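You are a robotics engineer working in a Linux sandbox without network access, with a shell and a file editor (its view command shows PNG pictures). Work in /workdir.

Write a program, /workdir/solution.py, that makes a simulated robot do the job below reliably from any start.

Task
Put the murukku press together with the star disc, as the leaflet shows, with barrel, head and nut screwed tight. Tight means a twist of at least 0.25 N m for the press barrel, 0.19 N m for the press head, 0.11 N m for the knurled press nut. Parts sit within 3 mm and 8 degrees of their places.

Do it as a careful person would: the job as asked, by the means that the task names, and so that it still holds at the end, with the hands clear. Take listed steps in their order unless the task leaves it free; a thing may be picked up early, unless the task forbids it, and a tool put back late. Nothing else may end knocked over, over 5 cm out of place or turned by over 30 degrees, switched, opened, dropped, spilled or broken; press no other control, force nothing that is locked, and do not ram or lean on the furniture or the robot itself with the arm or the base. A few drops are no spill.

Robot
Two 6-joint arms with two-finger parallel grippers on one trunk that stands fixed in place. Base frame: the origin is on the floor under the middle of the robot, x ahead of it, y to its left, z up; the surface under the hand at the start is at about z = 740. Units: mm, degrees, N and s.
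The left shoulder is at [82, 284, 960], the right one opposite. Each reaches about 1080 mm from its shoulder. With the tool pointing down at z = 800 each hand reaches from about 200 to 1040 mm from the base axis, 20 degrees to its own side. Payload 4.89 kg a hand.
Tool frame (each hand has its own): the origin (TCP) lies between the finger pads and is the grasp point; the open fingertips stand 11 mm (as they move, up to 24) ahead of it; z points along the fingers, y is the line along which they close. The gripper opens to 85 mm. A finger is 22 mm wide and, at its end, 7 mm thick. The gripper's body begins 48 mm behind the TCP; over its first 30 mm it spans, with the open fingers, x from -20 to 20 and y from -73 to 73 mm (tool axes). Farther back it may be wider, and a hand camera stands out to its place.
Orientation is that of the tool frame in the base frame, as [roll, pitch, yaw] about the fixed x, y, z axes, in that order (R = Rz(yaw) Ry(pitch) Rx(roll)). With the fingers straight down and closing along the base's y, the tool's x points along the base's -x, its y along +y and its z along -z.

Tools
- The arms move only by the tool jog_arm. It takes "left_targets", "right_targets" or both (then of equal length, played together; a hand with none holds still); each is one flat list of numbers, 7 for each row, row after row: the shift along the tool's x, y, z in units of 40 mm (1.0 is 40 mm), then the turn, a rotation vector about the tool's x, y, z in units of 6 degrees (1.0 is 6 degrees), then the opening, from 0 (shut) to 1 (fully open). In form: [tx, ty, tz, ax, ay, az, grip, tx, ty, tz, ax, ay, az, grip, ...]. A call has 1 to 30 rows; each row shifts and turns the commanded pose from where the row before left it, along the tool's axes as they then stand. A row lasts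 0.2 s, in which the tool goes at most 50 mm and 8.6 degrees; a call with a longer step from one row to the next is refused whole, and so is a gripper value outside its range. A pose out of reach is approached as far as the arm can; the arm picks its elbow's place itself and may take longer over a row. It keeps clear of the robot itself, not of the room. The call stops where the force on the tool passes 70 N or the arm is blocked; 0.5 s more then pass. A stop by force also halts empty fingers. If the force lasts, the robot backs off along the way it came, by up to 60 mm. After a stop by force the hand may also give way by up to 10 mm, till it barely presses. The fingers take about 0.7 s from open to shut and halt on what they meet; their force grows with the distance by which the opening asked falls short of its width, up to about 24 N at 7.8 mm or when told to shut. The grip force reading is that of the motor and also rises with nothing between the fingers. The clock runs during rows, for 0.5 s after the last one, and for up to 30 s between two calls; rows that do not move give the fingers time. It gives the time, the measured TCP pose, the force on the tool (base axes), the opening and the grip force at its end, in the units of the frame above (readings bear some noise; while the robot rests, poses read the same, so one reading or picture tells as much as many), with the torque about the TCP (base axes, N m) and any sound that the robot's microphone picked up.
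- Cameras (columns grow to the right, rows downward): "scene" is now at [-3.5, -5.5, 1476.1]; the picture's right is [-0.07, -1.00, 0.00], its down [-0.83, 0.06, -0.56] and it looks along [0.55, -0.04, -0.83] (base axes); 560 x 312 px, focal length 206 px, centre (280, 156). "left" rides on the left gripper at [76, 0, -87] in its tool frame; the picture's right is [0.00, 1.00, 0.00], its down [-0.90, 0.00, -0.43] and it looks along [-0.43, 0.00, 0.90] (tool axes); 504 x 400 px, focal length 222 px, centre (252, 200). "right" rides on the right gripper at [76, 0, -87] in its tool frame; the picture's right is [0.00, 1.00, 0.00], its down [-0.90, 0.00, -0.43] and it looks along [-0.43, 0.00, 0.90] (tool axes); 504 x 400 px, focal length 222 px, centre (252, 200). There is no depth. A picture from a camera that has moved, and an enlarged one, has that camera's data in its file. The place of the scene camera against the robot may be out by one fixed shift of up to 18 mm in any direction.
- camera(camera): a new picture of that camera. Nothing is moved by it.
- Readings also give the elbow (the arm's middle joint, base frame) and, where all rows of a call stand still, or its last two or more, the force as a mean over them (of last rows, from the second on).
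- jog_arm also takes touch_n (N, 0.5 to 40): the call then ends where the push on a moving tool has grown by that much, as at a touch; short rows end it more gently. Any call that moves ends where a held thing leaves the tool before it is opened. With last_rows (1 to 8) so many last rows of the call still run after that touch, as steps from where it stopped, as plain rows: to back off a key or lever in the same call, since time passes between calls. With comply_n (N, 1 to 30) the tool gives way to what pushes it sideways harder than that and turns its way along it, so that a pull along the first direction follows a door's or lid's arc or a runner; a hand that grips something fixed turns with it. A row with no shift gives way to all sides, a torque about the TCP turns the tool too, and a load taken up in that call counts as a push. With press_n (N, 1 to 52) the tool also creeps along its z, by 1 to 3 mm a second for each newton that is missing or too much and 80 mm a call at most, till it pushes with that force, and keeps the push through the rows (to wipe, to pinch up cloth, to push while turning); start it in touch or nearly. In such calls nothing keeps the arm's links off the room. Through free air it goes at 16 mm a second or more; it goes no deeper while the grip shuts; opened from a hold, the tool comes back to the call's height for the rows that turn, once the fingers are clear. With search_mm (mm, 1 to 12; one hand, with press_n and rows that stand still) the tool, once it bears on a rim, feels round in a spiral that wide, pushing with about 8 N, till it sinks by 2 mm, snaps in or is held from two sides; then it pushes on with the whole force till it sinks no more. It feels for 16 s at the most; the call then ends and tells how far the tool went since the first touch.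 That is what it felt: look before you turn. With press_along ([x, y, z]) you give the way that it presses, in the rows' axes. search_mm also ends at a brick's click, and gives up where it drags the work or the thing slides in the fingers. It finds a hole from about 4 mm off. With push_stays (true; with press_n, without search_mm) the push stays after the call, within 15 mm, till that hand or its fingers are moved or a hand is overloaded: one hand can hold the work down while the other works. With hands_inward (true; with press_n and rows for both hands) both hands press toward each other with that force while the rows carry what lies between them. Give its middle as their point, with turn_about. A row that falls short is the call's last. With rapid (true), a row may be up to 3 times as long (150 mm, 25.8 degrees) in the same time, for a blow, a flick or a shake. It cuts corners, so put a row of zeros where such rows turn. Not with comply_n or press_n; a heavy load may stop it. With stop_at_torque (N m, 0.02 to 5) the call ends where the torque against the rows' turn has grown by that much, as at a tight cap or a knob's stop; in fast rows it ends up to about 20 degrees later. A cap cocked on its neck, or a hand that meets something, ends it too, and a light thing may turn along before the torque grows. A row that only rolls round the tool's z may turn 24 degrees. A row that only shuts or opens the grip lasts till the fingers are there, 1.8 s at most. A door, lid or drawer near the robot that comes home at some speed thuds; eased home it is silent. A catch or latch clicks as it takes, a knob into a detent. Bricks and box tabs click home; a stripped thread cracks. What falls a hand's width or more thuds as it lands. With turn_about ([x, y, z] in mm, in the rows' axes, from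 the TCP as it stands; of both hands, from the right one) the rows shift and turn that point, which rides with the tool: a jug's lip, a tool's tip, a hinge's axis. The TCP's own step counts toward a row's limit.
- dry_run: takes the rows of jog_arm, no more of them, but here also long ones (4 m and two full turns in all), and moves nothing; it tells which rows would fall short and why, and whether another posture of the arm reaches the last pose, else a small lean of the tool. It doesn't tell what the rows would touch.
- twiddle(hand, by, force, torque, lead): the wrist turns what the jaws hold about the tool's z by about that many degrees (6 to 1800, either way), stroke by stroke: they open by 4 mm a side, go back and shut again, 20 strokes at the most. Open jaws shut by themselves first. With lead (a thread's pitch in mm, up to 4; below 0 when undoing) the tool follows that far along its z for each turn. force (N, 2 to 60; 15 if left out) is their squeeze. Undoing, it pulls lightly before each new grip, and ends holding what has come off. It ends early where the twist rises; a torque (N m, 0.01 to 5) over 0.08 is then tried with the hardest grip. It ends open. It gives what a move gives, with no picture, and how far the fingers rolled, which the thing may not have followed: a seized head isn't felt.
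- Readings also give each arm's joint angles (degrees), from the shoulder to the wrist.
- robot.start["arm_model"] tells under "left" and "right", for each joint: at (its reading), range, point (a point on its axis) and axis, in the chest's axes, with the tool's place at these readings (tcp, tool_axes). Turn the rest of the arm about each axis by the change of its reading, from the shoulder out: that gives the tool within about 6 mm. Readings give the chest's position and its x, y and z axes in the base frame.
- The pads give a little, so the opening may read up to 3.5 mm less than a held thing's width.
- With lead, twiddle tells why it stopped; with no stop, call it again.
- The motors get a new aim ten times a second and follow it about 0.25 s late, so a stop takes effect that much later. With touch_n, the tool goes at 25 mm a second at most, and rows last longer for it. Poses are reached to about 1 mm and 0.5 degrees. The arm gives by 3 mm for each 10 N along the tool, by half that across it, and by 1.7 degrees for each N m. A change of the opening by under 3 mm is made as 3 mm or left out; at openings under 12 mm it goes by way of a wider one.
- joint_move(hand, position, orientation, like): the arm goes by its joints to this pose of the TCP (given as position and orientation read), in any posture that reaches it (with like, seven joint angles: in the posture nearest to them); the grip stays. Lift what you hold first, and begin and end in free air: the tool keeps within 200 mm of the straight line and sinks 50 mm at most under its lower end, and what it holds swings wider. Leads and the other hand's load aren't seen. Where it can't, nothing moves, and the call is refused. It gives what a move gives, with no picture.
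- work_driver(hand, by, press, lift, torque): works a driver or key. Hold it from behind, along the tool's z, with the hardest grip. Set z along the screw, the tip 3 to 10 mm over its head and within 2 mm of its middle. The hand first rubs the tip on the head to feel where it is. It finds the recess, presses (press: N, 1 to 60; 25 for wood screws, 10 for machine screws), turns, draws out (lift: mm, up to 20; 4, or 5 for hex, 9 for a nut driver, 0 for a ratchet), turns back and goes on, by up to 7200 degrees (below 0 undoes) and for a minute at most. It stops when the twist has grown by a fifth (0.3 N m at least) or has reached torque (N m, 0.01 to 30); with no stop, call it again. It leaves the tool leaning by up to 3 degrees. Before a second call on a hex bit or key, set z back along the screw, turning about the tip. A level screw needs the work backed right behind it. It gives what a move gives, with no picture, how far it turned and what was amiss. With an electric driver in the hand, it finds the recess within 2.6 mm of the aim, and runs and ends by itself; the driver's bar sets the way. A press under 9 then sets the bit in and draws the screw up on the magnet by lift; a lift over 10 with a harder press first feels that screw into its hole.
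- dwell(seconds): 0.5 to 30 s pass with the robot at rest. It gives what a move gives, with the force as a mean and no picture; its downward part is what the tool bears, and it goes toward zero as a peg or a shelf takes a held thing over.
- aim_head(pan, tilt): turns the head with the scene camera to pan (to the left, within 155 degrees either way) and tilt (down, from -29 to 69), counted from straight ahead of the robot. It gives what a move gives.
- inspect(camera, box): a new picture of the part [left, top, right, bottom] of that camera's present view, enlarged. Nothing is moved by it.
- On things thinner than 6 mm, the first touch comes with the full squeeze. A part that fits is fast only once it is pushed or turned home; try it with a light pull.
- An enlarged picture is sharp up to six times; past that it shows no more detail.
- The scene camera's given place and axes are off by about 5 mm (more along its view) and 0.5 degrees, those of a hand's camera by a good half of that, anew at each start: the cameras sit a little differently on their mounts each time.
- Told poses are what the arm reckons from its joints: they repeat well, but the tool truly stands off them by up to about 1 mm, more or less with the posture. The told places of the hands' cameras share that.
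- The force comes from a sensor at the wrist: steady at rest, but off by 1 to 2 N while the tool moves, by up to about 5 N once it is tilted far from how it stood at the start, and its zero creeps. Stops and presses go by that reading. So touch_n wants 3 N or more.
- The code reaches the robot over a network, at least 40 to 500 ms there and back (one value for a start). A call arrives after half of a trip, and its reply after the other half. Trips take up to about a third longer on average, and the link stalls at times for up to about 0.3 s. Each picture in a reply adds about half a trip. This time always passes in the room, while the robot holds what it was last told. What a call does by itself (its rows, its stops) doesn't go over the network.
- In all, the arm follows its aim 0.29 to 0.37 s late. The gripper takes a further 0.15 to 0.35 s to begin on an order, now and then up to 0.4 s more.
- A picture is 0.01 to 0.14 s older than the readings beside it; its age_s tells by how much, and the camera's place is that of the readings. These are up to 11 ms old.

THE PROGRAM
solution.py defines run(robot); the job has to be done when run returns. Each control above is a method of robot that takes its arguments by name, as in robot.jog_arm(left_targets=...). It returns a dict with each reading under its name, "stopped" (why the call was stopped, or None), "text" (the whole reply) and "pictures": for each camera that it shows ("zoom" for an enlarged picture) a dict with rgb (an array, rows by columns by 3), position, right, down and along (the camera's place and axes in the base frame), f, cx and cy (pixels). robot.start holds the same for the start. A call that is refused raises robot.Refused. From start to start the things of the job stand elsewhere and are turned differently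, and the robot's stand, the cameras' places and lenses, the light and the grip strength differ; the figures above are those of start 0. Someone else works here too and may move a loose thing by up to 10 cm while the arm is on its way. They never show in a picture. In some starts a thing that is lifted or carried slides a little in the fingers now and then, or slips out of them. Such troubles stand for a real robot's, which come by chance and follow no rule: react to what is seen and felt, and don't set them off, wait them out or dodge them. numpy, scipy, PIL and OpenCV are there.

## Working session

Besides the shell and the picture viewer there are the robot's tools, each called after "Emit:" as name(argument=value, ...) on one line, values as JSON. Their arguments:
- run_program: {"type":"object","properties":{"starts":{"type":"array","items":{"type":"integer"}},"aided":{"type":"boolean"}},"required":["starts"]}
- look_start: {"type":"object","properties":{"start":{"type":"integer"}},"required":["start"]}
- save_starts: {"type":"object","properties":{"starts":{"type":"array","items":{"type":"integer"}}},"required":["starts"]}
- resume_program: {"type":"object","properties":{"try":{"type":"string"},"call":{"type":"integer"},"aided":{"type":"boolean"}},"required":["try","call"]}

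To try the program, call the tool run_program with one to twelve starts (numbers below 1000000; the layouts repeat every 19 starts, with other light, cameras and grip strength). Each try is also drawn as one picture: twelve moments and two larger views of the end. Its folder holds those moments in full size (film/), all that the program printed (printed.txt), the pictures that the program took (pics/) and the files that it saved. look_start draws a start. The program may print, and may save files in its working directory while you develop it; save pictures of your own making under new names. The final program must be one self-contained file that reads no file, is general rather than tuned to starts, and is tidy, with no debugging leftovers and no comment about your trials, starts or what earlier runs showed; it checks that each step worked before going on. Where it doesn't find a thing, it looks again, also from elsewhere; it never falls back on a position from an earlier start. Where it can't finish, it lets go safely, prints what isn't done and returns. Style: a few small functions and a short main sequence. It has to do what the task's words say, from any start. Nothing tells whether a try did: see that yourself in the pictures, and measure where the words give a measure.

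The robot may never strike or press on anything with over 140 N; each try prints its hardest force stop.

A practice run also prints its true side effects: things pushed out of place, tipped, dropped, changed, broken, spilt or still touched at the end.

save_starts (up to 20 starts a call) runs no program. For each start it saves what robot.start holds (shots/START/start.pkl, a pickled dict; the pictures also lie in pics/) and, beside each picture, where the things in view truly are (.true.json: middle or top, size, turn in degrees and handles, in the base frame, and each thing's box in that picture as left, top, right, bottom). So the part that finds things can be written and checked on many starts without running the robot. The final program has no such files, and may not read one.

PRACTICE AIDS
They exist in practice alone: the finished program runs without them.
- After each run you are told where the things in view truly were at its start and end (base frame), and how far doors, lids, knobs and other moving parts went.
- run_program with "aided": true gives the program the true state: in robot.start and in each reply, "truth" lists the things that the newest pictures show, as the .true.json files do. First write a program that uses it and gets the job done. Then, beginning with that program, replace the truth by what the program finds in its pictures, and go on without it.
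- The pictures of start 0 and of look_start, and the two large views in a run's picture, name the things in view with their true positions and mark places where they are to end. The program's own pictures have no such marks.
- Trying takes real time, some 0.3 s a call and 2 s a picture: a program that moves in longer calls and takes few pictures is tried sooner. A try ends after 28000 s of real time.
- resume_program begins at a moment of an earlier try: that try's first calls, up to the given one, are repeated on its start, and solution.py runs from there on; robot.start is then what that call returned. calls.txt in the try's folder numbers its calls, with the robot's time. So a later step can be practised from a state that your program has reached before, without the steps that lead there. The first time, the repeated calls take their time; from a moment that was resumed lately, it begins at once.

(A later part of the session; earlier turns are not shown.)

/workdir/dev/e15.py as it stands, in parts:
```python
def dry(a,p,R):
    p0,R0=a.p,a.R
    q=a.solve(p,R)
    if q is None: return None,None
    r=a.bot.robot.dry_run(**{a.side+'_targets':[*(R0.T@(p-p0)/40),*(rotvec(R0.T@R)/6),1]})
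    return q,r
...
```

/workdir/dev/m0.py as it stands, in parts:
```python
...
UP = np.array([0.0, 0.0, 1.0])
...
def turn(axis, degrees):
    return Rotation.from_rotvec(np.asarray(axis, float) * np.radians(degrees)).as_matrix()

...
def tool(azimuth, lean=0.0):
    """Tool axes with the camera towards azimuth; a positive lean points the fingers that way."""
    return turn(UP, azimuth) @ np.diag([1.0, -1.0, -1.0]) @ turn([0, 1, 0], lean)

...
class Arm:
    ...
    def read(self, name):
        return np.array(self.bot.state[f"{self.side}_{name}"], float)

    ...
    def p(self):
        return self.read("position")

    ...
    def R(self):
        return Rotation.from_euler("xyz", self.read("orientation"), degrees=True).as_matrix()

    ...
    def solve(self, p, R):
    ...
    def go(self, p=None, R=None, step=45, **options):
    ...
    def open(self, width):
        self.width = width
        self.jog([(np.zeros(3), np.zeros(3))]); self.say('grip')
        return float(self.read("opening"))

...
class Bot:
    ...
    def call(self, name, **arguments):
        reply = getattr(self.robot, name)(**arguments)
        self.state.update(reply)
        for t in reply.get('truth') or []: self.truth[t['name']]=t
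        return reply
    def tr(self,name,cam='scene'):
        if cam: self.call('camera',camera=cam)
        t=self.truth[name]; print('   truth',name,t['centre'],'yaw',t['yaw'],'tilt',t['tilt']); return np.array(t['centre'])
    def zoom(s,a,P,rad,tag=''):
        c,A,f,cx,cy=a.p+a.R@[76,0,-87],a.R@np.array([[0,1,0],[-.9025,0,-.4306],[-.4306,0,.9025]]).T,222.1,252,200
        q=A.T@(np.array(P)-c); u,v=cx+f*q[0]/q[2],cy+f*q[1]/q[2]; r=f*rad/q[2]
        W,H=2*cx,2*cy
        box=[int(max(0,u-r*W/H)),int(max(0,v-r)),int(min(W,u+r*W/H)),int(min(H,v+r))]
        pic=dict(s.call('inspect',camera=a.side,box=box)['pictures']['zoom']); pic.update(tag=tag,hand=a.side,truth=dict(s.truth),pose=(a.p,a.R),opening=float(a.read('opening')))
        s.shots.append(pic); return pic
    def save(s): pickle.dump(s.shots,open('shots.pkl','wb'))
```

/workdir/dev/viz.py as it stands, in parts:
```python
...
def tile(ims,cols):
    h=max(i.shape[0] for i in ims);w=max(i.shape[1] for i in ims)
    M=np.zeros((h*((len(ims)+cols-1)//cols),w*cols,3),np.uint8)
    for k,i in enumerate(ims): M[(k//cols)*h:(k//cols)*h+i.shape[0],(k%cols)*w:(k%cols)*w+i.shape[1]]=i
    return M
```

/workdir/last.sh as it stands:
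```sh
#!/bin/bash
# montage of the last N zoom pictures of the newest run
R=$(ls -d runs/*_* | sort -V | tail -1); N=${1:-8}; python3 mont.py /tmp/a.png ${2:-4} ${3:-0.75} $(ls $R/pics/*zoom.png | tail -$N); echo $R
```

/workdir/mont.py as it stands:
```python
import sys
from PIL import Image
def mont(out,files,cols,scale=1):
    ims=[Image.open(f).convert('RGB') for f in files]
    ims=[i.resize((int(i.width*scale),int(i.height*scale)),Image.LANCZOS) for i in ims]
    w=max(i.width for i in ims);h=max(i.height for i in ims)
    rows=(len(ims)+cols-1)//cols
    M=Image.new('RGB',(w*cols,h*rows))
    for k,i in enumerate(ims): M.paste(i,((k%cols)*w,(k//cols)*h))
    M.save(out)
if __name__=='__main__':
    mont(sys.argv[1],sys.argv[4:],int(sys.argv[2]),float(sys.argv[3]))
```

Emit:
run_program(starts=[0], aided=true)

```text
start 0: the program ran to its end; ended at 52 s after 366 calls; force stops 0; side effects: none; picture: runs/025_start0/film.png
truly, at the start (base frame, mm): press ring middle [532.0, -63.0, 749.0], turned -107.0 degrees; star disc middle [395.0, 285.0, 758.0], turned 90.0 degrees; press piston middle [522.0, 185.0, 763.0], turned -77.0 degrees; press crank middle [353.0, -382.0, 759.0], turned 23.0 degrees; press washer middle [485.0, 235.0, 757.0], turned 90.0 degrees; crank grip middle [309.0, -326.0, 754.0], turned -150.0 degrees; press barrel middle [604.0, 335.0, 772.0], turned -165.0 degrees; press head middle [485.0, 361.0, 765.0], turned -136.0 degrees; knurled press nut middle [595.0, -342.0, 757.0], turned 47.0 degrees; towel middle [748.0, -164.0, 763.0], its own corners [[807.0, -182.0, 741.0], [778.0, -259.0, 741.0], [778.0, -248.0, 750.0], [782.0, -48.0, 741.0]], 23% lying open; murukku press leaflet middle [789.0, 207.0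, 873.0], turned -95.0 degrees; press disc board middle [480.0, 285.0, 748.0], turned -90.0 degrees; ribbon disc middle [395.0, 375.0, 758.0], turned 90.0 degrees; press crank board middle [484.0, -299.0, 744.0], turned -93.0 degrees; sieve disc middle [395.0, 195.0, 758.0], turned 90.0 degrees
truly, at the end (base frame, mm): press ring middle [532.0, -63.0, 749.0], turned -107.0 degrees; star disc middle [395.0, 285.0, 758.0], turned 90.0 degrees; press piston middle [522.0, 185.0, 763.0], turned -77.0 degrees; press crank middle [353.0, -382.0, 759.0], turned 23.0 degrees; press washer middle [485.0, 235.0, 757.0], turned 90.0 degrees; crank grip middle [309.0, -326.0, 754.0], turned -150.0 degrees; press barrel middle [604.0, 335.0, 772.0], turned -165.0 degrees; press head middle [485.0, 361.0, 765.0], turned -136.0 degrees; knurled press nut middle [595.0, -342.0, 757.0], turned 47.0 degrees; towel middle [748.0, -164.0, 763.0], its own corners [[807.0, -182.0, 741.0], [778.0, -259.0, 741.0], [778.0, -248.0, 750.0], [782.0, -48.0, 741.0]], 23% lying open; murukku press leaflet middle [789.0, 207.0, 873.0], turned -95.0 degrees; press disc board middle [480.0, 285.0, 748.0], turned -90.0 degrees; ribbon disc middle [395.0, 375.0, 758.0], turned 90.0 degrees; press crank board middle [484.0, -299.0, 744.0], turned -93.0 degrees; sieve disc middle [395.0, 195.0, 758.0], turned 90.0 degrees
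: [757.0, 759.0]}], 'pictures': {}}
[ -5.2  20.4   0.  130.5 150.9  90.   -5.2] {'stopped': None, 'text': 'every row is in reach', 'every row is in reach': '', 'truth': [{'name': 'press ring', 'centre': [532.0, -63.0, 749.0], 'size': [57.0, 57.0, 18.0], 'yaw': -107.0, 'tilt': 0, 'foot_top_z': [740.0, 758.0]}, {'name': 'star disc', 'centre': [395.0, 285.0, 758.0], 'size': [47.0, 47.0, 2.0], 'yaw': 90.0, 'tilt': 0, 'foot_top_z': [757.0, 759.0]}, {'name': 'press piston', 'centre': [522.0, 185.0, 763.0], 'size': [41.0, 41.0, 30.0], 'yaw': -77.0, 'tilt': 0, 'foot_top_z': [748.0, 778.0]}, {'name': 'press crank', 'centre': [353.0, -382.0, 759.0], 'size': [70.0, 22.0, 38.0], 'yaw': 23.0, 'tilt': 0, 'foot_top_z': [740.0, 778.0]}, {'name': 'press washer', 'centre': [485.0, 235.0, 757.0], 'size': [18.0, 17.0, 2.0], 'yaw': 90.0, 'tilt': 0, 'foot_top_z': [756.0, 758.0]}, {'name': 'crank grip', 'centre': [309.0, -326.0, 754.0], 'size': [18.0, 17.0, 28.0], 'yaw': -150.0, 'tilt': 0, 'foot_top_z': [740.0, 768.0]}, {'name': 'press barrel', 'centre': [604.0, 335.0, 772.0], 'size': [48.0, 48.0, 90.0], 'yaw': -165.0, 'tilt': 90, 'foot_top_z': [748.0, 796.0]}, {'name': 'press head', 'centre': [485.0, 361.0, 765.0], 'size': [57.0, 57.0, 90.0], 'yaw': -136.0, 'tilt': 109, 'foot_top_z': [723.0, 807.0]}, {'name': 'knurled press nut', 'centre': [595.0, -342.0, 757.0], 'size': [22.0, 22.0, 18.0], 'yaw': 47.0, 'tilt': 0, 'foot_top_z': [748.0, 766.0]}, {'name': 'towel', 'centre': [748.0, -164.0, 763.0], 'corners': [[667.0, -185.0, 756.0], [808.0, -272.0, 741.0], [780.0, -31.0, 741.0], [706.0, -65.0, 743.0]], 'top_z': 808.0, 'own_corners': [[807.0, -182.0, 741.0], [778.0, -259.0, 741.0], [778.0, -248.0, 750.0], [782.0, -48.0, 741.0]], 'lies_open': 0.23}, {'name': 'murukku press leaflet', 'centre': [789.0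, 207.0, 873.0], 'size': [420.0, 193.0, 265.0], 'yaw': -95.0, 'tilt': 0, 'foot_top_z': [740.0, 1005.0]}, {'name': 'press disc board', 'centre': [480.0, 285.0, 748.0], 'size': [280.0, 300.0, 17.0], 'yaw': -90.0, 'tilt': 0, 'foot_top_z': [740.0, 757.0]}, {'name': 'ribbon disc', 'centre': [395.0, 375.0, 758.0], 'size': [47.0, 47.0, 2.0], 'yaw': 90.0, 'tilt': 0, 'foot_top_z': [757.0, 759.0]}, {'name': 'press crank board', 'centre': [484.0, -299.0, 744.0], 'size': [130.0, 300.0, 8.0], 'yaw': -93.0, 'tilt': 0, 'foot_top_z': [740.0, 748.0]}, {'name': 'sieve disc', 'centre': [395.0, 195.0, 758.0], 'size': [47.0, 47.0, 2.0], 'yaw': 90.0, 'tilt': 0, 'foot_top_z': [757.0, 759.0]}], 'pictures': {}}
```

```bash
cd /workdir; head -1 runs/025_start0/printed.txt | cut -c1-500; python3 - <<'EOF'
import pickle,numpy as np,re,collections
np.set_printoptions(precision=0,suppress=True,linewidth=200)
D=pickle.load(open('runs/025_start0/dry.pkl','rb'))
print(collections.Counter(re.sub(r'[\d.]+','#',d[5])[:150] for d in D).most_common(8))
bad=[d for d in D if 'every row' not in d[5]]
for d in sorted(bad,key=lambda d:d[4][3]): print(d[0][0],d[1],'%.0f %.0f'%(d[2],d[3]),d[4],re.findall(r'[\d.]+ mm',d[5])[:1])
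print('good, largest elbow'); 
for d in sorted([d for d in D if 'every row' in d[5]],key=lambda d:-d[4][3])[:12]: print(d[0][0],d[1],'%.0f %.0f'%(d[2],d[3]),d[4])
print('good, largest q5'); 
for d in sorted([d for d in D if 'every row' in d[5]],key=lambda d:-d[4][4])[:10]: print(d[0][0],d[1],'%.0f %.0f'%(d[2],d[3]),d[4])
EOF
```

```text
[ -9.6  -0.3   0.  160.6 160.3  90.   -9.6] {'stopped': None, 'text': "right hand would fall short: row 1 (row 1: the arm would meet the robot's body; short by 8.0 mm and 0.0 degrees; no clear posture reaches the last pose from here; it does with the tool turned by [-15.0, 0.0, 0.0] degrees about the base axes)", 'right hand would fall short': "row 1 (row 1: the arm would meet the robot's body; short by 8.0 mm and 0.0 degrees; no clear posture reaches the last pose from here; it does with the to
[('every row is in reach', 343), ("left hand would fall short: row # (row #: the arm would meet the robot's body; short by # mm and # degrees; no clear posture reaches the last pose fro", 14), ("right hand would fall short: row # (row #: the arm would meet the robot's body; short by # mm and # degrees; no clear posture reaches the last pose fr", 7)]
r [265.   7. 806.] 146 -60 [ 72.  34.   0. 115. 124. 146. 120.] ['33.0 mm']
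r [ 250. -153.  776.] 158 -58 [ 67.  39.   0. 149. 190. 148.  88.] ['63.0 mm']
l [276. 465. 850.] 263 0 [-49. -38.   0. 159. 122.  90.  34.] ['4.0 mm']
l [259. 336. 853.] 264 0 [-16. -40.   0. 159. 119.  90.  69.] ['5.0 mm']
r [ 264. -302.  835.] 120 0 [ -5. -28.   0. 159. 131.  90.  56.] ['5.0 mm']
r [ 265. -305.  831.] 120 0 [ -5. -28.   0. 160. 132.  90.  54.] ['8.0 mm']
r [ 286. -432.  838.] 171 0 [-39. -33.   0. 160. 127.  90. -30.] ['10.0 mm']
r [ 311. -442.  807.] 251 0 [ -37.  -15.    0.  160.  145.   90. -108.] ['10.0 mm']
l [322. 261. 776.] 269 27 [-19.   3.   0. 160. 154.  65.  68.] ['7.0 mm']
l [325. 409. 773.] 91 0 [ -28.   -0.    0.  161.  161.   90. -117.] ['9.0 mm']
l [287. 283. 772.] 128 0 [  1.   0.   0. 161. 161.  90. -51.] ['10.0 mm']
l [304. 111. 806.] 143 -38 [ 28.  33.   0. 161. 231.  85.  -7.] ['72.0 mm']
l [430. 392. 836.] 134 -57 [ -59.    4.    0.  161.  144.   36. -116.] ['30.0 mm']
r [ 322. -399.  760.] 250 0 [-26.   5.   0. 162. 167.  90. -96.] ['14.0 mm']
l [257. 250. 770.] 115 0 [ 10.   0.   0. 162. 162.  90. -55.] ['23.0 mm']
l [303. 357. 817.] 107 -13 [ -33.  -26.    0.  162.  132.   78. -107.] ['24.0 mm']
l [258. 172. 800.] 180 -30 [ 42.  19.   0. 162. 205. 109.  38.] ['85.0 mm']
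l [284. 400. 820.] 117 0 [-31. -28.   0. 162. 134.  90. -95.] ['22.0 mm']
l [240. 282. 815.] 160 0 [  1. -26.   0. 163. 137.  90. -19.] ['31.0 mm']
l [280. 449. 797.] 109 15 [-26.  -9.   0. 163. 156. 105. -97.] ['25.0 mm']
l [234. 249. 779.] 228 0 [ 11.  -7.   0. 164. 157.  90.  59.] ['44.0 mm']
good, largest elbow
r [ 401. -295.  829.] 160 -44 [ 14.  30.   0. 160. 229. 113.  26.]
l [328. 422. 783.] 202 0 [-30.  -3.   0. 160. 157.  90.  -8.]
r [ 292. -289.  790.] 170 0 [ -1.  -6.   0. 160. 154.  90.  10.]
l [317. 393. 807.] 110 0 [-25. -14.   0. 159. 146.  90. -95.]
l [437. 239. 826.] 155 -37 [ -3.  22.   0. 159. 214.  74. -23.]
l [345. 454. 763.] 102 0 [ -35.    6.    0.  158.  164.   90. -113.]
r [ 329. -413.  807.] 254 0 [ -28.  -11.    0.  158.  147.   90. -103.]
r [ 276. -392.  846.] 261 18 [ -9. -24.   0. 158. 134. 108. -89.]
l [327. 309. 761.] 115 0 [ -5.   7.   0. 158. 165.  90. -70.]
r [ 427. -374.  792.] 233 -33 [-39.  10.   0. 157. 165.  57. -92.]
r [ 274. -226.  782.] 208 0 [ 15.   0.   0. 157. 157.  90. -13.]
r [ 419. -316.  851.] 238 -39 [-34.  -7.   0. 157. 149.  51. -92.]
good, largest q5
r [ 401. -295.  829.] 160 -44 [ 14.  30.   0. 160. 229. 113.  26.]
r [327. -37. 848.] 251 -54 [ 16.  34.   0. 156. 228.  48. -40.]
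l [454.  40. 775.] 112 -51 [ 12.  45.   0. 139. 218.  50. -43.]
l [437. 239. 826.] 155 -37 [ -3.  22.   0. 159. 214.  74. -23.]
r [371.   7. 792.] 266 -53 [ 18.  40.   0. 141. 207.  42. -57.]
r [ 448. -153.  769.] 152 -38 [ 34.  34.   0. 136. 189. 123.  57.]
l [336.  95. 813.] 149 -23 [ 32.  14.   0. 149. 186.  90.   1.]
l [334.  -5. 768.] 196 -60 [ 65.  47.   0. 124. 186. 148.  73.]
r [254.  47. 792.] 268 -28 [ 42.  24.   0. 140. 184.  70. -43.]
r [355.   3. 833.] 170 -50 [ 60.  32.   0. 128. 183. 136.  60.]
```

```bash
cd /workdir
cat > dev/e16.py <<'EOF'
def run(robot):
    b=Bot(robot); L,R=b.left,b.right
    C=b.tr('press head'); S=C*[1,1,0]
    R.go(R.p+[0,0,30]); R.open(36); T=tool(170,18); z=T[:,2]
    R.go([500,-200,980],T); R.go([450,-280,835]); G=b.tr('crank grip'); P=G+[0,0,6]-z*14; R.go(P-z*50); b.zoom(R,G,30); R.go(P,step=8); R.open(0); b.zoom(R,G,30)
    off=R.p-G+[0,0,14]
    R.go(P+[0,0,50]); R.go([450,-280,835]); R.go([500,-200,990]); K=b.tr('press crank'); ex=turn(UP,b.truth['press crank']['yaw'])[:,0]; P=S+53*ex+off+[0.8,0,0]
    R.go(P+[0,0,960]); R.go(P+[0,0,945]); R.go(P+[0,0,935]); b.zoom(R,S+53*ex+[0,0,925],30); b.tr('crank grip','right')
    R.go(P+[0,0,890],step=3,touch_n=4); b.zoom(R,S+53*ex+[0,0,915],30); b.tr('crank grip','right'); b.tr('press crank',None)
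    R.go(R.p-[0,0,3],step=1); b.tr('crank grip','right');R.go(R.p-[0,0,3],step=1); b.tr('crank grip','right')
    R.open(36); R.go(R.p-z*40); b.zoom(R,S+53*ex+[0,0,915],50); b.tr('crank grip','right'); b.zoom(L,S+[0,0,910],40)
    L.open(85); L.go(L.p-70*L.R[:,2]); b.zoom(L,S+[0,0,860],110)
    b.save()
EOF
cat dev/m0.py dev/e16.py > solution.py
```

```text
(no output)
```

Emit:
resume_program(try="024_start0", call=443, aided=true)

```text
start 0: the program ran to its end; ended at 714 s after 35 calls; force stops 0; side effects: none; picture: runs/026_start0/film.png
truly, at the start (base frame, mm): press ring middle [532.0, -63.0, 749.0], turned -107.0 degrees; star disc middle [395.0, 285.0, 758.0], turned 90.0 degrees; press piston middle [522.0, 185.0, 763.0], turned -77.0 degrees; press crank middle [353.0, -382.0, 759.0], turned 23.0 degrees; press washer middle [485.0, 235.0, 757.0], turned 90.0 degrees; crank grip middle [309.0, -326.0, 754.0], turned -150.0 degrees; press barrel middle [604.0, 335.0, 772.0], turned -165.0 degrees; press head middle [485.0, 361.0, 765.0], turned -136.0 degrees; knurled press nut middle [595.0, -342.0, 757.0], turned 47.0 degrees; towel middle [748.0, -164.0, 763.0], its own corners [[807.0, -182.0, 741.0], [778.0, -259.0, 741.0], [778.0, -248.0, 750.0], [782.0, -48.0, 741.0]], 23% lying open; murukku press leaflet middle [789.0, 207.0, 873.0], turned -95.0 degrees; press disc board middle [480.0, 285.0, 748.0], turned -90.0 degrees; ribbon disc middle [395.0, 375.0, 758.0], turned 90.0 degrees; press crank board middle [484.0, -299.0, 744.0], turned -93.0 degrees; sieve disc middle [395.0, 195.0, 758.0], turned 90.0 degrees
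truly, at the end (base frame, mm): press ring middle [529.0, -64.0, 749.0], turned 8.0 degrees; press crank middle [522.0, -87.0, 909.0], turned -106.0 degrees; press washer middle [529.0, -64.0, 903.0], turned -103.0 degrees; crank grip middle [514.0, -113.0, 916.0], turned -157.0 degrees; press barrel middle [529.0, -64.0, 791.0], turned 162.0 degrees; press head middle [529.0, -64.0, 869.0], turned 23.0 degrees; knurled press nut middle [529.0, -64.0, 913.0], turned 79.0 degrees; sieve disc middle [395.0, 195.0, 758.0], turned 90.0 degrees; towel middle [748.0, -164.0, 763.0], its own corners [[807.0, -182.0, 741.0], [778.0, -259.0, 741.0], [778.0, -248.0, 750.0], [782.0, -48.0, 741.0]], 23% lying open; press disc board middle [480.0, 285.0, 748.0], turned -90.0 degrees; press crank board middle [484.0, -299.0, 744.0], turned -93.0 degrees; murukku press leaflet middle [789.0, 207.0, 873.0], turned -95.0 degrees; ribbon disc middle [395.0, 375.0, 758.0], turned 90.0 degrees
 980.2] q7 16 F [ 0.1 -0.1  0.6] T [0.02, -0.01, 0.02] op 36.0  
[688] r go err [-1.  -0.5  0.7] 0.1 [ 449.  -280.5  835.7] q7 8 F [0.  0.3 1. ] T [-0.02, -0.05, 0.03] op 36.0  
   truth crank grip [309.0, -326.0, 754.0] yaw -150.0 tilt 0
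[689] r go err [-0.2  0.8  0. ] 0.2 [ 328.3 -328.6  820.9] q7 -0 F [-0.7  0.3  0.7] T [-0.01, -0.13, 0.02] op 36.0  
[691] r go err [0.4 0.3 0.5] 0.3 [ 313.7 -326.5  773.8] q7 -0 F [ 0.7 -0.6  0.9] T [0.11, 0.05, 0.02] op 36.0  
[693] r grip [ 313.8 -326.6  773.8] q7 0 F [ 0.8 -0.1  0.9] T [0.04, 0.1, 0.05] op 17.3  
[694] r go err [0.  0.3 0.2] 0.0 [ 313.3 -326.5  823.5] q7 0 F [-0.1  0.   0.2] T [0.03, -0.03, 0.01] op 17.3  
[696] r go err [ 0.2 -0.4 -0.6] 0.0 [ 450.2 -280.4  834.4] q7 8 F [ 0.2 -0.4  0.7] T [0.05, -0.02, 0.02] op 17.3  
[698] r go err [-1.3  0.9  0.5] 0.0 [ 498.7 -199.1  990.5] q7 17 F [ 0.4 -0.2  0.8] T [0.05, 0.0, 0.0] op 17.3  
   truth press crank [522.0, -87.0, 909.0] yaw -106.0 tilt 0
[699] r go err [-0.4  0.5  0. ] 0.1 [ 519.6 -115.   993.8] q7 25 F [ 0.2 -1.   1.2] T [0.16, -0.05, -0.03] op 17.3  
[700] r go err [ 0.6 -0.8 -0.5] 0.1 [ 520.6 -116.3  978.3] q7 25 F [-0.3  0.2  0.5] T [-0.02, -0.08, 0.02] op 17.3  
[701] r go err [-0.8  0.3 -0.3] 0.0 [ 519.2 -115.2  968.5] q7 25 F [ 0.5 -0.9  1. ] T [0.14, 0.0, -0.02] op 17.3  
   truth crank grip [515.0, -115.0, 949.0] yaw -152.0 tilt 0
[704] r go err [-0.3  0.4 31.8] 0.1 [ 519.7 -115.1  955.6] q7 25 F [-0.7  0.9 -0.6] T [0.11, 0.01, 0.0] op 17.3 stopped in row 7 (right hand): the force on the tool changed by as muc 
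   truth crank grip [515.0, -115.0, 936.0] yaw -152.0 tilt 0
   truth press crank [522.0, -87.0, 909.0] yaw -106.0 tilt 0
[705] r go err [0.  0.2 0.2] 0.0 [ 519.7 -114.9  952.8] q7 25 F [-0.1 -0.1  1.5] T [0.12, -0.06, -0.01] op 17.3  
   truth crank grip [515.0, -115.0, 933.0] yaw -152.0 tilt 0
[707] r go err [-0.4 -0.6  0.2] 0.0 [ 519.3 -115.5  950. ] q7 25 F [0.7 1.3 0.9] T [0.02, 0.02, 0.04] op 17.3  
   truth crank grip [515.0, -115.0, 930.0] yaw -152.0 tilt 0
[709] r grip [ 519.4 -115.5  950. ] q7 25 F [ 0.5 -0.2  0.6] T [0.03, 0.03, 0.02] op 36.4  
[710] r go err [ 0.3  0.2 -0.2] 0.0 [ 531.9 -117.4  987.8] q7 24 F [ 0.1 -0.9  1.2] T [0.14, -0.04, -0.02] op 36.4  
   truth crank grip [514.0, -113.0, 916.0] yaw -157.0 tilt 0
[712] l grip [528.6 -56.6 835.3] q7 127 F [ 2.   0.4 -1.3] T [-0.21, 0.17, -0.36] op 85.1  
[714] l go err [-0.1 -0.7 -0. ] 0.0 [528.5   9.3 856.8] q7 108 F [ 2.7  0.  -1.9] T [-0.27, 0.19, -0.45] op 85.1
```

```bash
cd /workdir; ./last.sh 7 4 0.7
```

```text
runs/026_start0
```

View /tmp/a.png

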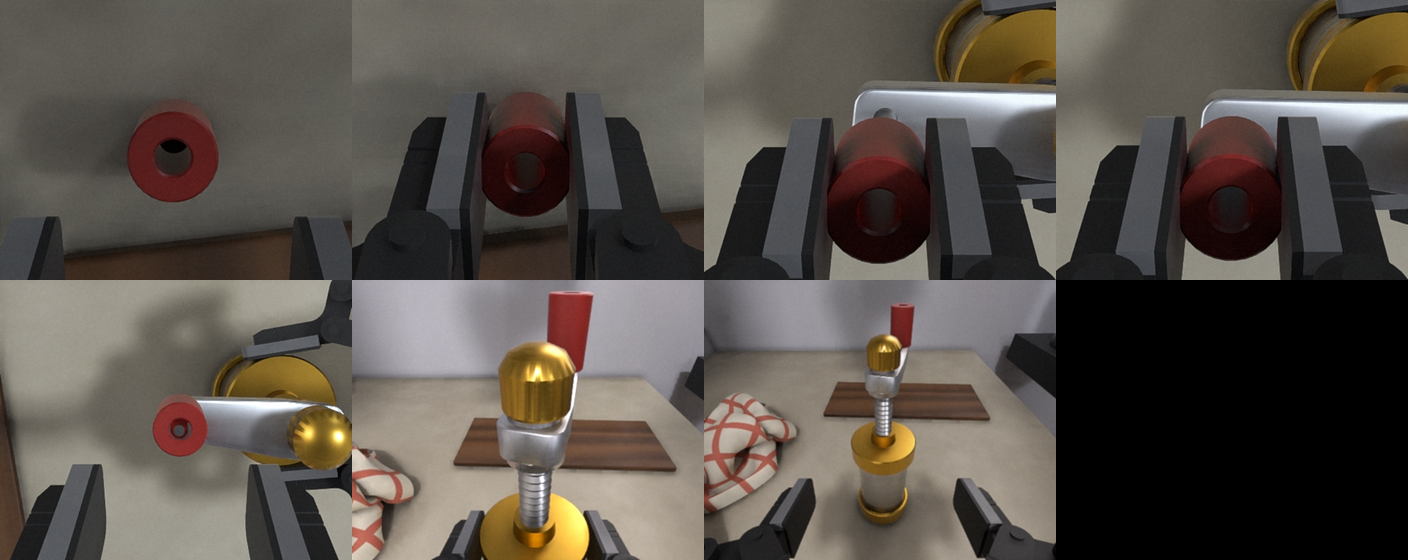

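```bash
cd /workdir
cat > dev/d1.py <<'EOF'
def snap(b,a,box,tag):
    r=b.call('inspect',camera=a.side,box=box) if box else b.call('camera',camera=a.side)
    pic=dict(r['pictures']['zoom' if box else a.side]); pic.update(tag=tag,hand=a.side,truth=dict(b.truth),pose=(a.p,a.R),opening=float(a.read('opening'))); b.shots.append(pic)
def run(robot):
    b=Bot(robot); L,R=b.left,b.right
    Arm.say=lambda s,w:None
    for t in robot.start['truth']: b.truth[t['name']]=t
    for a,y in ((L,170),(R,-250)):
        for x,z,le in ((680,1030,-3),(450,1000,10)):
            a.go([x,y,z],tool(180,le))
            snap(b,a,None,'full')
            for box in ([0,0,302,240],[202,0,504,240]): snap(b,a,box,'over')
    def close(a,name):
        t=b.truth.get(name)
        if t is None: print('missing',name); return
        C=np.array(t['centre']); rad=max(t['size'])*.5+22; top=min(t['foot_top_z'][1],805) if t['tilt']!=0 else t['foot_top_z'][1]
        for le in (0,15,28):
            T=tool(180,le); P=C+[0,0,top-C[2]+25]-T[:,2]*20
            q=[a.solve(P+s*T[:,1],T) for s in (-35,35)]
            if all(k is not None and k[3]<157 for k in q): break
        a.go([a.p[0],a.p[1],max(P[2],830 if a is R else 880)]); a.go([P[0],P[1]-35,a.p[2]],T)
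        for s in (-35,35):
            a.go(P+s*T[:,1],T); b.zoom(a,C,rad,name)
    def calib(a):
        C=np.array(b.truth['press ring']['centre'])
        a.go([C[0],C[1],900],tool(180))
        for az,dz in ((100,45),(100,100),(190,100),(190,45),(280,45),(280,100)):
            a.go(C+[0,0,dz],tool(az if a is L else 360-az)); C=np.array(b.truth['press ring']['centre']); b.zoom(a,C,45,'calib')
        a.go([C[0],C[1],900],tool(180))
    R.go([500,-290,830],tool(180))
    for n in ('star disc','press washer','press head','press barrel','press piston'): close(L,n)
    L.go(L.p*[1,1,0]+[0,0,900]); calib(L); L.go([500,250,950])
    for n in ('press crank','knurled press nut','crank grip'): close(R,n)
    R.go(R.p*[1,1,0]+[0,0,830]); R.go([500,-290,830],tool(180)); calib(R)
    b.save()
EOF
cat dev/m0.py dev/d1.py > solution.py
```

```text
(no output)
```

Emit:
run_program(starts=[2,3,9], aided=true)

```text
start 2: the program ran to its end; ended at 114 s after 97 calls; force stops 0; side effects: none; picture: runs/027_start2/film.png
truly, at the start (base frame, mm): press ring middle [678.0, 42.0, 749.0], turned -92.0 degrees; star disc middle [590.0, 293.0, 758.0], turned 89.0 degrees; press piston middle [832.0, 175.0, 761.0], turned 91.0 degrees; press crank middle [712.0, -311.0, 767.0], turned 124.0 degrees; press washer middle [679.0, 241.0, 757.0], turned 89.0 degrees; crank grip middle [529.0, -321.0, 762.0], turned -76.0 degrees; press barrel middle [769.0, 300.0, 772.0], turned -34.0 degrees; press head middle [687.0, 341.0, 765.0], turned -41.0 degrees; knurled press nut middle [625.0, -342.0, 757.0], turned 163.0 degrees; ribbon disc middle [593.0, 383.0, 758.0], turned 89.0 degrees; press crank board middle [673.0, -319.0, 744.0], turned -106.0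 degrees; press disc board middle [675.0, 291.0, 748.0], turned -91.0 degrees; sieve disc middle [588.0, 203.0, 758.0], turned 89.0 degrees; towel middle [948.0, -164.0, 763.0], its own corners [[1007.0, -182.0, 741.0], [978.0, -259.0, 741.0], [978.0, -248.0, 750.0], [982.0, -48.0, 741.0]], 23% lying open; murukku press leaflet middle [968.0, 188.0, 873.0], turned -90.0 degrees
truly, at the end (base frame, mm): press ring middle [678.0, 42.0, 749.0], turned -92.0 degrees; star disc middle [590.0, 293.0, 758.0], turned 89.0 degrees; press piston middle [832.0, 175.0, 761.0], turned 91.0 degrees; press crank middle [712.0, -311.0, 767.0], turned 124.0 degrees; press washer middle [679.0, 241.0, 757.0], turned 89.0 degrees; press barrel middle [769.0, 300.0, 772.0], turned -34.0 degrees; press head middle [687.0, 341.0, 765.0], turned -41.0 degrees; sieve disc middle [588.0, 203.0, 758.0], turned 89.0 degrees; ribbon disc middle [593.0, 383.0, 758.0], turned 89.0 degrees; press disc board middle [675.0, 291.0, 748.0], turned -91.0 degrees; murukku press leaflet middle [968.0, 188.0, 873.0], turned -90.0 degrees; towel middle [948.0, -164.0, 763.0], its own corners [[1007.0, -182.0, 741.0], [978.0, -259.0, 741.0], [978.0, -248.0, 750.0], [982.0, -48.0, 741.0]], 23% lying open; press crank board middle [673.0, -319.0, 744.0], turned -106.0 degrees

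start 3: the program ran to its end; ended at 95 s after 97 calls; force stops 0; side effects: none; picture: runs/027_start3/film.png
truly, at the start (base frame, mm): press ring middle [479.0, -92.0, 749.0], turned 150.0 degrees; star disc middle [345.0, 185.0, 758.0], turned 90.0 degrees; press piston middle [428.0, 32.0, 760.0], turned 134.0 degrees; press crank middle [373.0, -492.0, 759.0], turned 26.0 degrees; press washer middle [435.0, 135.0, 757.0], turned 90.0 degrees; crank grip middle [435.0, -480.0, 754.0], turned 106.0 degrees; press barrel middle [522.0, 244.0, 772.0], turned 136.0 degrees; press head middle [243.0, 66.0, 761.0], turned 99.0 degrees; knurled press nut middle [468.0, -353.0, 757.0], turned -82.0 degrees; murukku press leaflet middle [731.0, 146.0, 873.0], turned -98.0 degrees; press crank board middle [409.0, -369.0, 744.0], turned -95.0 degrees; towel middle [698.0, -264.0, 763.0], its own corners [[757.0, -282.0, 741.0], [728.0, -359.0, 741.0], [728.0, -348.0, 750.0], [732.0, -148.0, 741.0]], 23% lying open; press disc board middle [430.0, 185.0, 748.0], turned -90.0 degrees; ribbon disc middle [345.0, 275.0, 758.0], turned 90.0 degrees; sieve disc middle [345.0, 95.0, 758.0], turned 90.0 degrees
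truly, at the end (base frame, mm): press ring middle [479.0, -92.0, 749.0], turned 150.0 degrees; star disc middle [345.0, 185.0, 758.0], turned 90.0 degrees; press piston middle [428.0, 32.0, 760.0], turned 134.0 degrees; press crank middle [373.0, -492.0, 759.0], turned 26.0 degrees; press washer middle [435.0, 135.0, 757.0], turned 90.0 degrees; crank grip middle [435.0, -480.0, 754.0], turned 106.0 degrees; press barrel middle [522.0, 244.0, 772.0], turned 136.0 degrees; press head middle [243.0, 66.0, 761.0], turned 99.0 degrees; knurled press nut middle [468.0, -353.0, 757.0], turned -82.0 degrees; press disc board middle [430.0, 185.0, 748.0], turned -90.0 degrees; ribbon disc middle [345.0, 275.0, 758.0], turned 90.0 degrees; sieve disc middle [345.0, 95.0, 758.0], turned 90.0 degrees; murukku press leaflet middle [731.0, 146.0, 873.0], turned -98.0 degrees; towel middle [698.0, -264.0, 763.0], its own corners [[757.0, -282.0, 741.0], [728.0, -359.0, 741.0], [728.0, -348.0, 750.0], [732.0, -148.0, 741.0]], 23% lying open; press crank board middle [409.0, -369.0, 744.0], turned -95.0 degrees

start 9: the program ran to its end; ended at 106 s after 97 calls; force stops 0; side effects: none; picture: runs/027_start9/film.png
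truly, at the start (base frame, mm): press ring middle [397.0, -209.0, 749.0], turned -29.0 degrees; star disc middle [327.0, 142.0, 758.0], turned 86.0 degrees; press piston middle [555.0, 273.0, 761.0], turned 131.0 degrees; press crank middle [265.0, -374.0, 764.0], turned -125.0 degrees; crank grip middle [595.0, -509.0, 754.0], turned -82.0 degrees; press barrel middle [495.0, 112.0, 772.0], turned 130.0 degrees; press head middle [411.0, 220.0, 765.0], turned 161.0 degrees; knurled press nut middle [528.0, -526.0, 749.0], turned 37.0 degrees; murukku press leaflet middle [771.0, 41.0, 873.0], turned -95.0 degrees; towel middle [698.0, -314.0, 763.0], its own corners [[757.0, -332.0, 741.0], [728.0, -409.0, 741.0], [728.0, -398.0, 750.0], [732.0, -198.0, 741.0]], 23% lying open; press crank board middle [433.0, -392.0, 744.0], turned -85.0 degrees; press disc board middle [412.0, 136.0, 748.0], turned -94.0 degrees; ribbon disc middle [333.0, 232.0, 758.0], turned 86.0 degrees
truly, at the end (base frame, mm): press ring middle [397.0, -209.0, 749.0], turned -29.0 degrees; star disc middle [327.0, 142.0, 758.0], turned 86.0 degrees; press piston middle [555.0, 273.0, 761.0], turned 131.0 degrees; press crank middle [265.0, -374.0, 764.0], turned -125.0 degrees; press washer middle [413.0, 86.0, 757.0], turned 86.0 degrees; crank grip middle [595.0, -509.0, 754.0], turned -82.0 degrees; press barrel middle [495.0, 112.0, 772.0], turned 130.0 degrees; press head middle [411.0, 220.0, 765.0], turned 161.0 degrees; knurled press nut middle [528.0, -526.0, 749.0], turned 37.0 degrees; press crank board middle [433.0, -392.0, 744.0], turned -85.0 degrees; press disc board middle [412.0, 136.0, 748.0], turned -94.0 degrees; ribbon disc middle [333.0, 232.0, 758.0], turned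 86.0 degrees; sieve disc middle [321.0, 52.0, 758.0], turned 86.0 degrees; towel middle [698.0, -314.0, 763.0], its own corners [[757.0, -332.0, 741.0], [728.0, -409.0, 741.0], [728.0, -398.0, 750.0], [732.0, -198.0, 741.0]], 23% lying open; murukku press leaflet middle [771.0, 41.0, 873.0], turned -95.0 degrees
```

```bash
cd /workdir; cat > dev/show.py <<'EOF'
import sys; sys.path.insert(0,'/workdir/dev')
from viz import *
# show.py cols scale tagfilter run...
cols,sc,tags=int(sys.argv[1]),float(sys.argv[2]),sys.argv[3].split(',')
ims=[]
for r in sys.argv[4:]:
    for p in pickle.load(open(f'/workdir/runs/{r}/shots.pkl','rb')):
        if any(t in p['tag'] for t in tags): ims.append(cv2.resize(np.ascontiguousarray(p['rgb'][...,::-1]),None,fx=sc,fy=sc,interpolation=cv2.INTER_AREA))
cv2.imwrite('/tmp/a.png',tile(ims,cols))
EOF
python3 dev/show.py 4 0.9 full 027_start2 027_start3 027_start9
```

```text
(no output)
```

View /tmp/a.png

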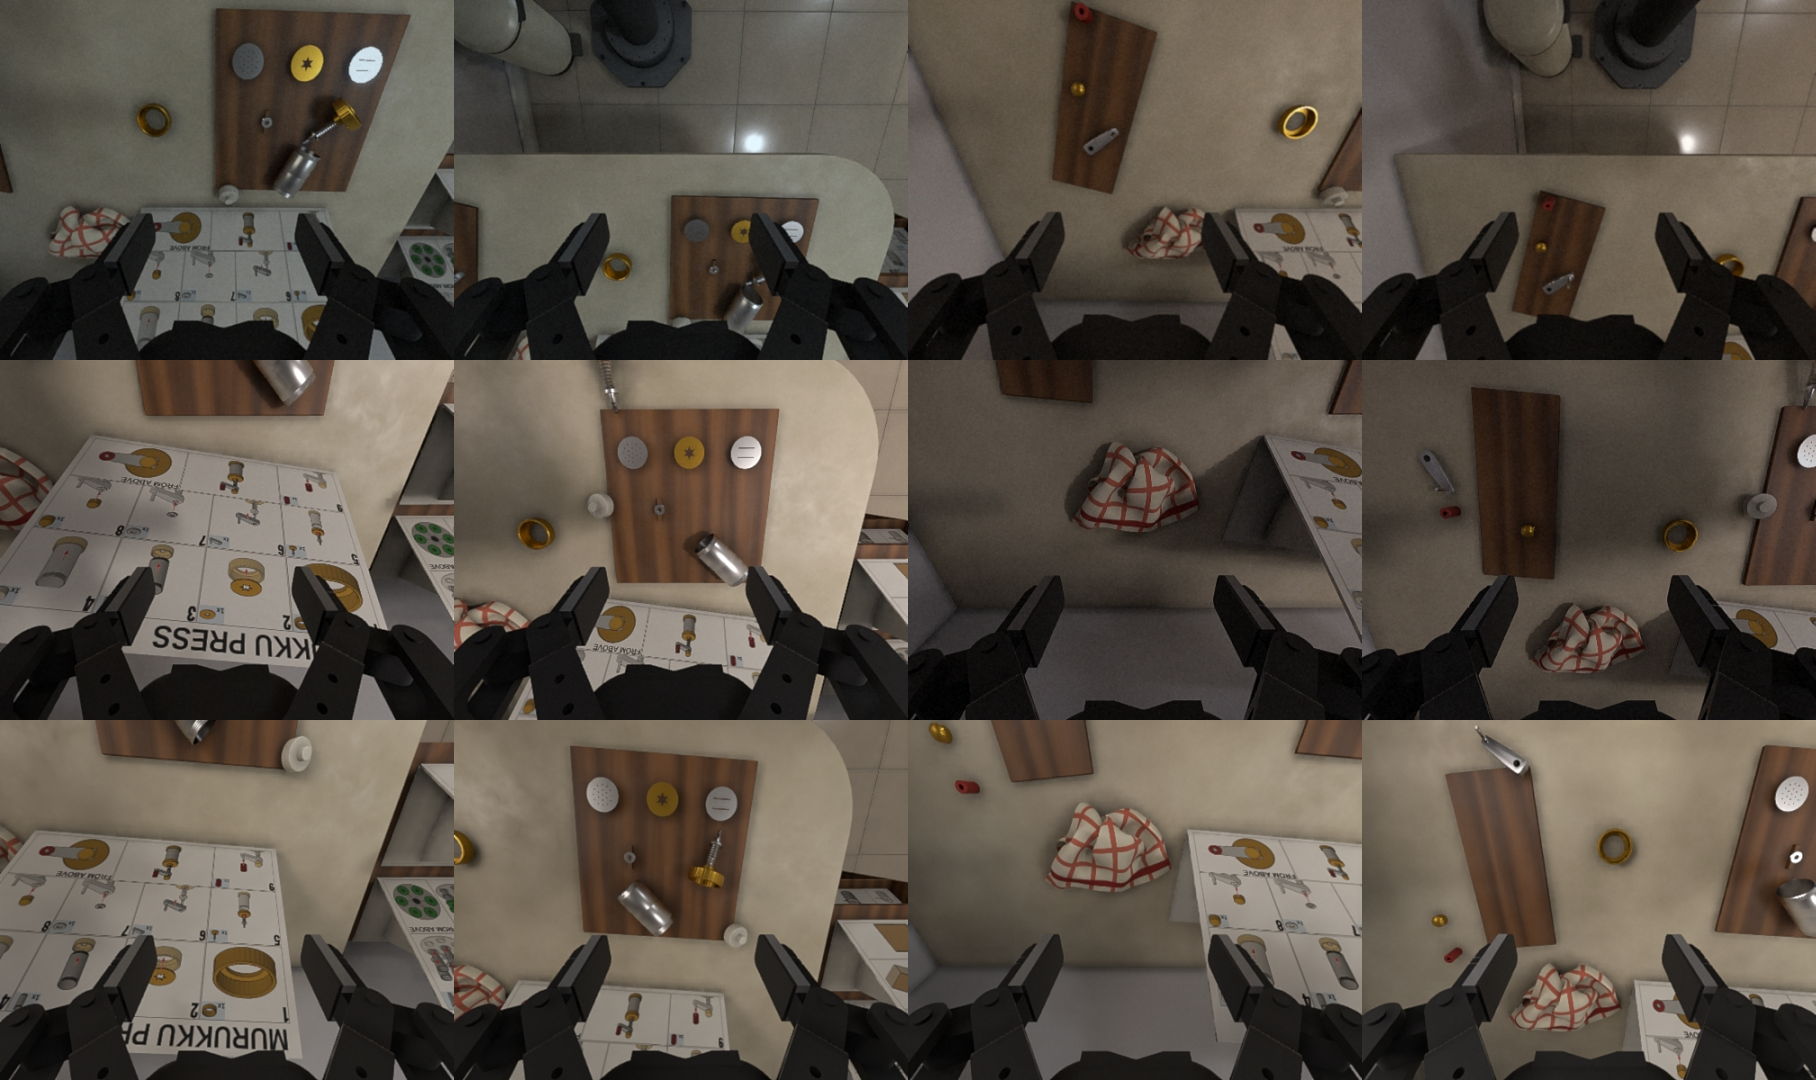

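```bash
cd /workdir; python3 dev/show.py 8 0.47 press,disc,grip 027_start2 027_start3 027_start9; python3 - <<'EOF'
import pickle,numpy as np
for s in range(19):
    st=pickle.load(open(f'shots/{s}/start.pkl','rb'))
    print(s,[(k,round(p['f']),p['rgb'].shape[:2],p['cx'],p['cy']) for k,p in st['pictures'].items() if k!='scene'],np.round(np.array(st['pictures']['left']['position'])-st['left_position'],1),np.round(st['pictures']['left']['along'],3),st['left_position'],st['right_position'],st['chest position'])
EOF
```

```text
0 [('right', 222, (400, 504), 252.0, 200.0), ('left', 222, (400, 504), 252.0, 200.0)] [-76.3   1.1  87.5] [ 0.431  0.    -0.902] [603.1, 371.6, 1020.3] [652.6, -225.1, 1024.8] [-0.0, 0.0, 960.2]
1 [('right', 222, (400, 504), 252.0, 200.0), ('left', 222, (400, 504), 252.0, 200.0)] [-76.2   1.   87.3] [ 0.428  0.001 -0.904] [647.2, 260.2, 1053.1] [637.0, -174.5, 1072.9] [-0.0, 0.1, 960.0]
2 [('right', 222, (400, 504), 252.0, 200.0), ('left', 222, (400, 504), 252.0, 200.0)] [-76.1   1.4  87.4] [ 0.428 -0.001 -0.904] [661.5, 445.7, 990.3] [687.5, -213.1, 992.2] [0.1, 0.0, 960.0]
3 [('right', 222, (400, 504), 252.0, 200.0), ('left', 222, (400, 504), 252.0, 200.0)] [-76.3   1.1  87.4] [ 0.431  0.001 -0.902] [609.4, 281.8, 1042.4] [526.8, -317.8, 1032.7] [-0.2, 0.0, 960.1]
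4 [('right', 222, (400, 504), 252.0, 200.0), ('left', 222, (400, 504), 252.0, 200.0)] [-76.2   0.8  87.5] [ 0.43   0.001 -0.903] [622.7, 445.3, 980.7] [551.5, -100.4, 1015.5] [0.1, 0.2, 959.8]
5 [('right', 222, (400, 504), 252.0, 200.0), ('left', 222, (400, 504), 252.0, 200.0)] [-76.2   1.   87.3] [ 0.43   0.    -0.903] [664.4, 395.4, 1055.4] [649.5, -264.7, 1043.2] [-0.1, -0.0, 960.0]
6 [('right', 222, (400, 504), 252.0, 200.0), ('left', 222, (400, 504), 252.0, 200.0)] [-76.2   1.4  87.5] [ 0.43  -0.001 -0.903] [505.2, 240.9, 1086.2] [523.1, -200.8, 1071.6] [0.0, 0.0, 960.0]
7 [('right', 222, (400, 504), 252.0, 200.0), ('left', 222, (400, 504), 252.0, 200.0)] [-76.1   1.   87.5] [ 0.43  -0.    -0.903] [657.1, 295.3, 1037.9] [650.0, -196.5, 1012.0] [-0.0, -0.1, 960.0]
8 [('right', 222, (400, 504), 252.0, 200.0), ('left', 222, (400, 504), 252.0, 200.0)] [-76.4   1.   87.5] [ 0.431 -0.001 -0.902] [614.2, 311.3, 996.4] [638.3, -127.1, 995.7] [0.0, 0.1, 960.1]
9 [('right', 222, (400, 504), 252.0, 200.0), ('left', 222, (400, 504), 252.0, 200.0)] [-76.2   0.9  87.4] [ 0.431 -0.001 -0.902] [666.3, 190.3, 1040.3] [576.0, -312.5, 1025.9] [-0.2, -0.0, 960.1]
10 [('right', 222, (400, 504), 252.0, 200.0), ('left', 222, (400, 504), 252.0, 200.0)] [-76.1   1.2  87.6] [ 0.431 -0.001 -0.902] [527.9, 316.5, 1081.0] [653.8, -259.7, 1016.7] [0.1, 0.0, 959.9]
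11 [('right', 222, (400, 504), 252.0, 200.0), ('left', 222, (400, 504), 252.0, 200.0)] [-76.2   1.1  87.4] [ 0.43  -0.001 -0.903] [710.4, 341.7, 1008.2] [644.1, -167.4, 1005.2] [0.0, 0.0, 959.9]
12 [('right', 222, (400, 504), 252.0, 200.0), ('left', 222, (400, 504), 252.0, 200.0)] [-76.2   1.1  87.5] [ 0.428 -0.001 -0.904] [709.7, 362.9, 1011.5] [611.6, -160.0, 1010.2] [-0.2, -0.1, 960.0]
13 [('right', 222, (400, 504), 252.0, 200.0), ('left', 222, (400, 504), 252.0, 200.0)] [-76.3   1.2  87.3] [ 0.431 -0.002 -0.902] [534.1, 170.0, 1088.5] [692.8, -344.4, 1056.9] [-0.0, 0.1, 960.0]
14 [('right', 222, (400, 504), 252.0, 200.0), ('left', 222, (400, 504), 252.0, 200.0)] [-76.4   0.9  87.1] [ 0.433 -0.001 -0.902] [626.8, 362.4, 983.4] [582.9, -208.6, 1078.0] [-0.0, -0.1, 960.0]
15 [('right', 222, (400, 504), 252.0, 200.0), ('left', 222, (400, 504), 252.0, 200.0)] [-76.4   0.9  87.2] [ 0.43  -0.    -0.903] [548.2, 329.2, 1045.3] [598.8, -158.3, 992.7] [-0.0, 0.1, 959.9]
16 [('right', 222, (400, 504), 252.0, 200.0), ('left', 222, (400, 504), 252.0, 200.0)] [-76.    0.9  87.5] [ 0.43   0.001 -0.903] [685.0, 376.1, 991.9] [531.7, -176.2, 989.3] [0.1, 0.2, 960.1]
17 [('right', 222, (400, 504), 252.0, 200.0), ('left', 222, (400, 504), 252.0, 200.0)] [-76.3   0.9  87.6] [ 0.43  -0.001 -0.903] [523.3, 200.6, 985.1] [658.7, -253.8, 1051.8] [-0.0, 0.0, 960.1]
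18 [('right', 222, (400, 504), 252.0, 200.0), ('left', 222, (400, 504), 252.0, 200.0)] [-76.3   1.2  87.5] [ 0.429 -0.001 -0.903] [505.1, 243.2, 1087.3] [605.9, -194.9, 1022.0] [-0.0, -0.1, 960.0]
```

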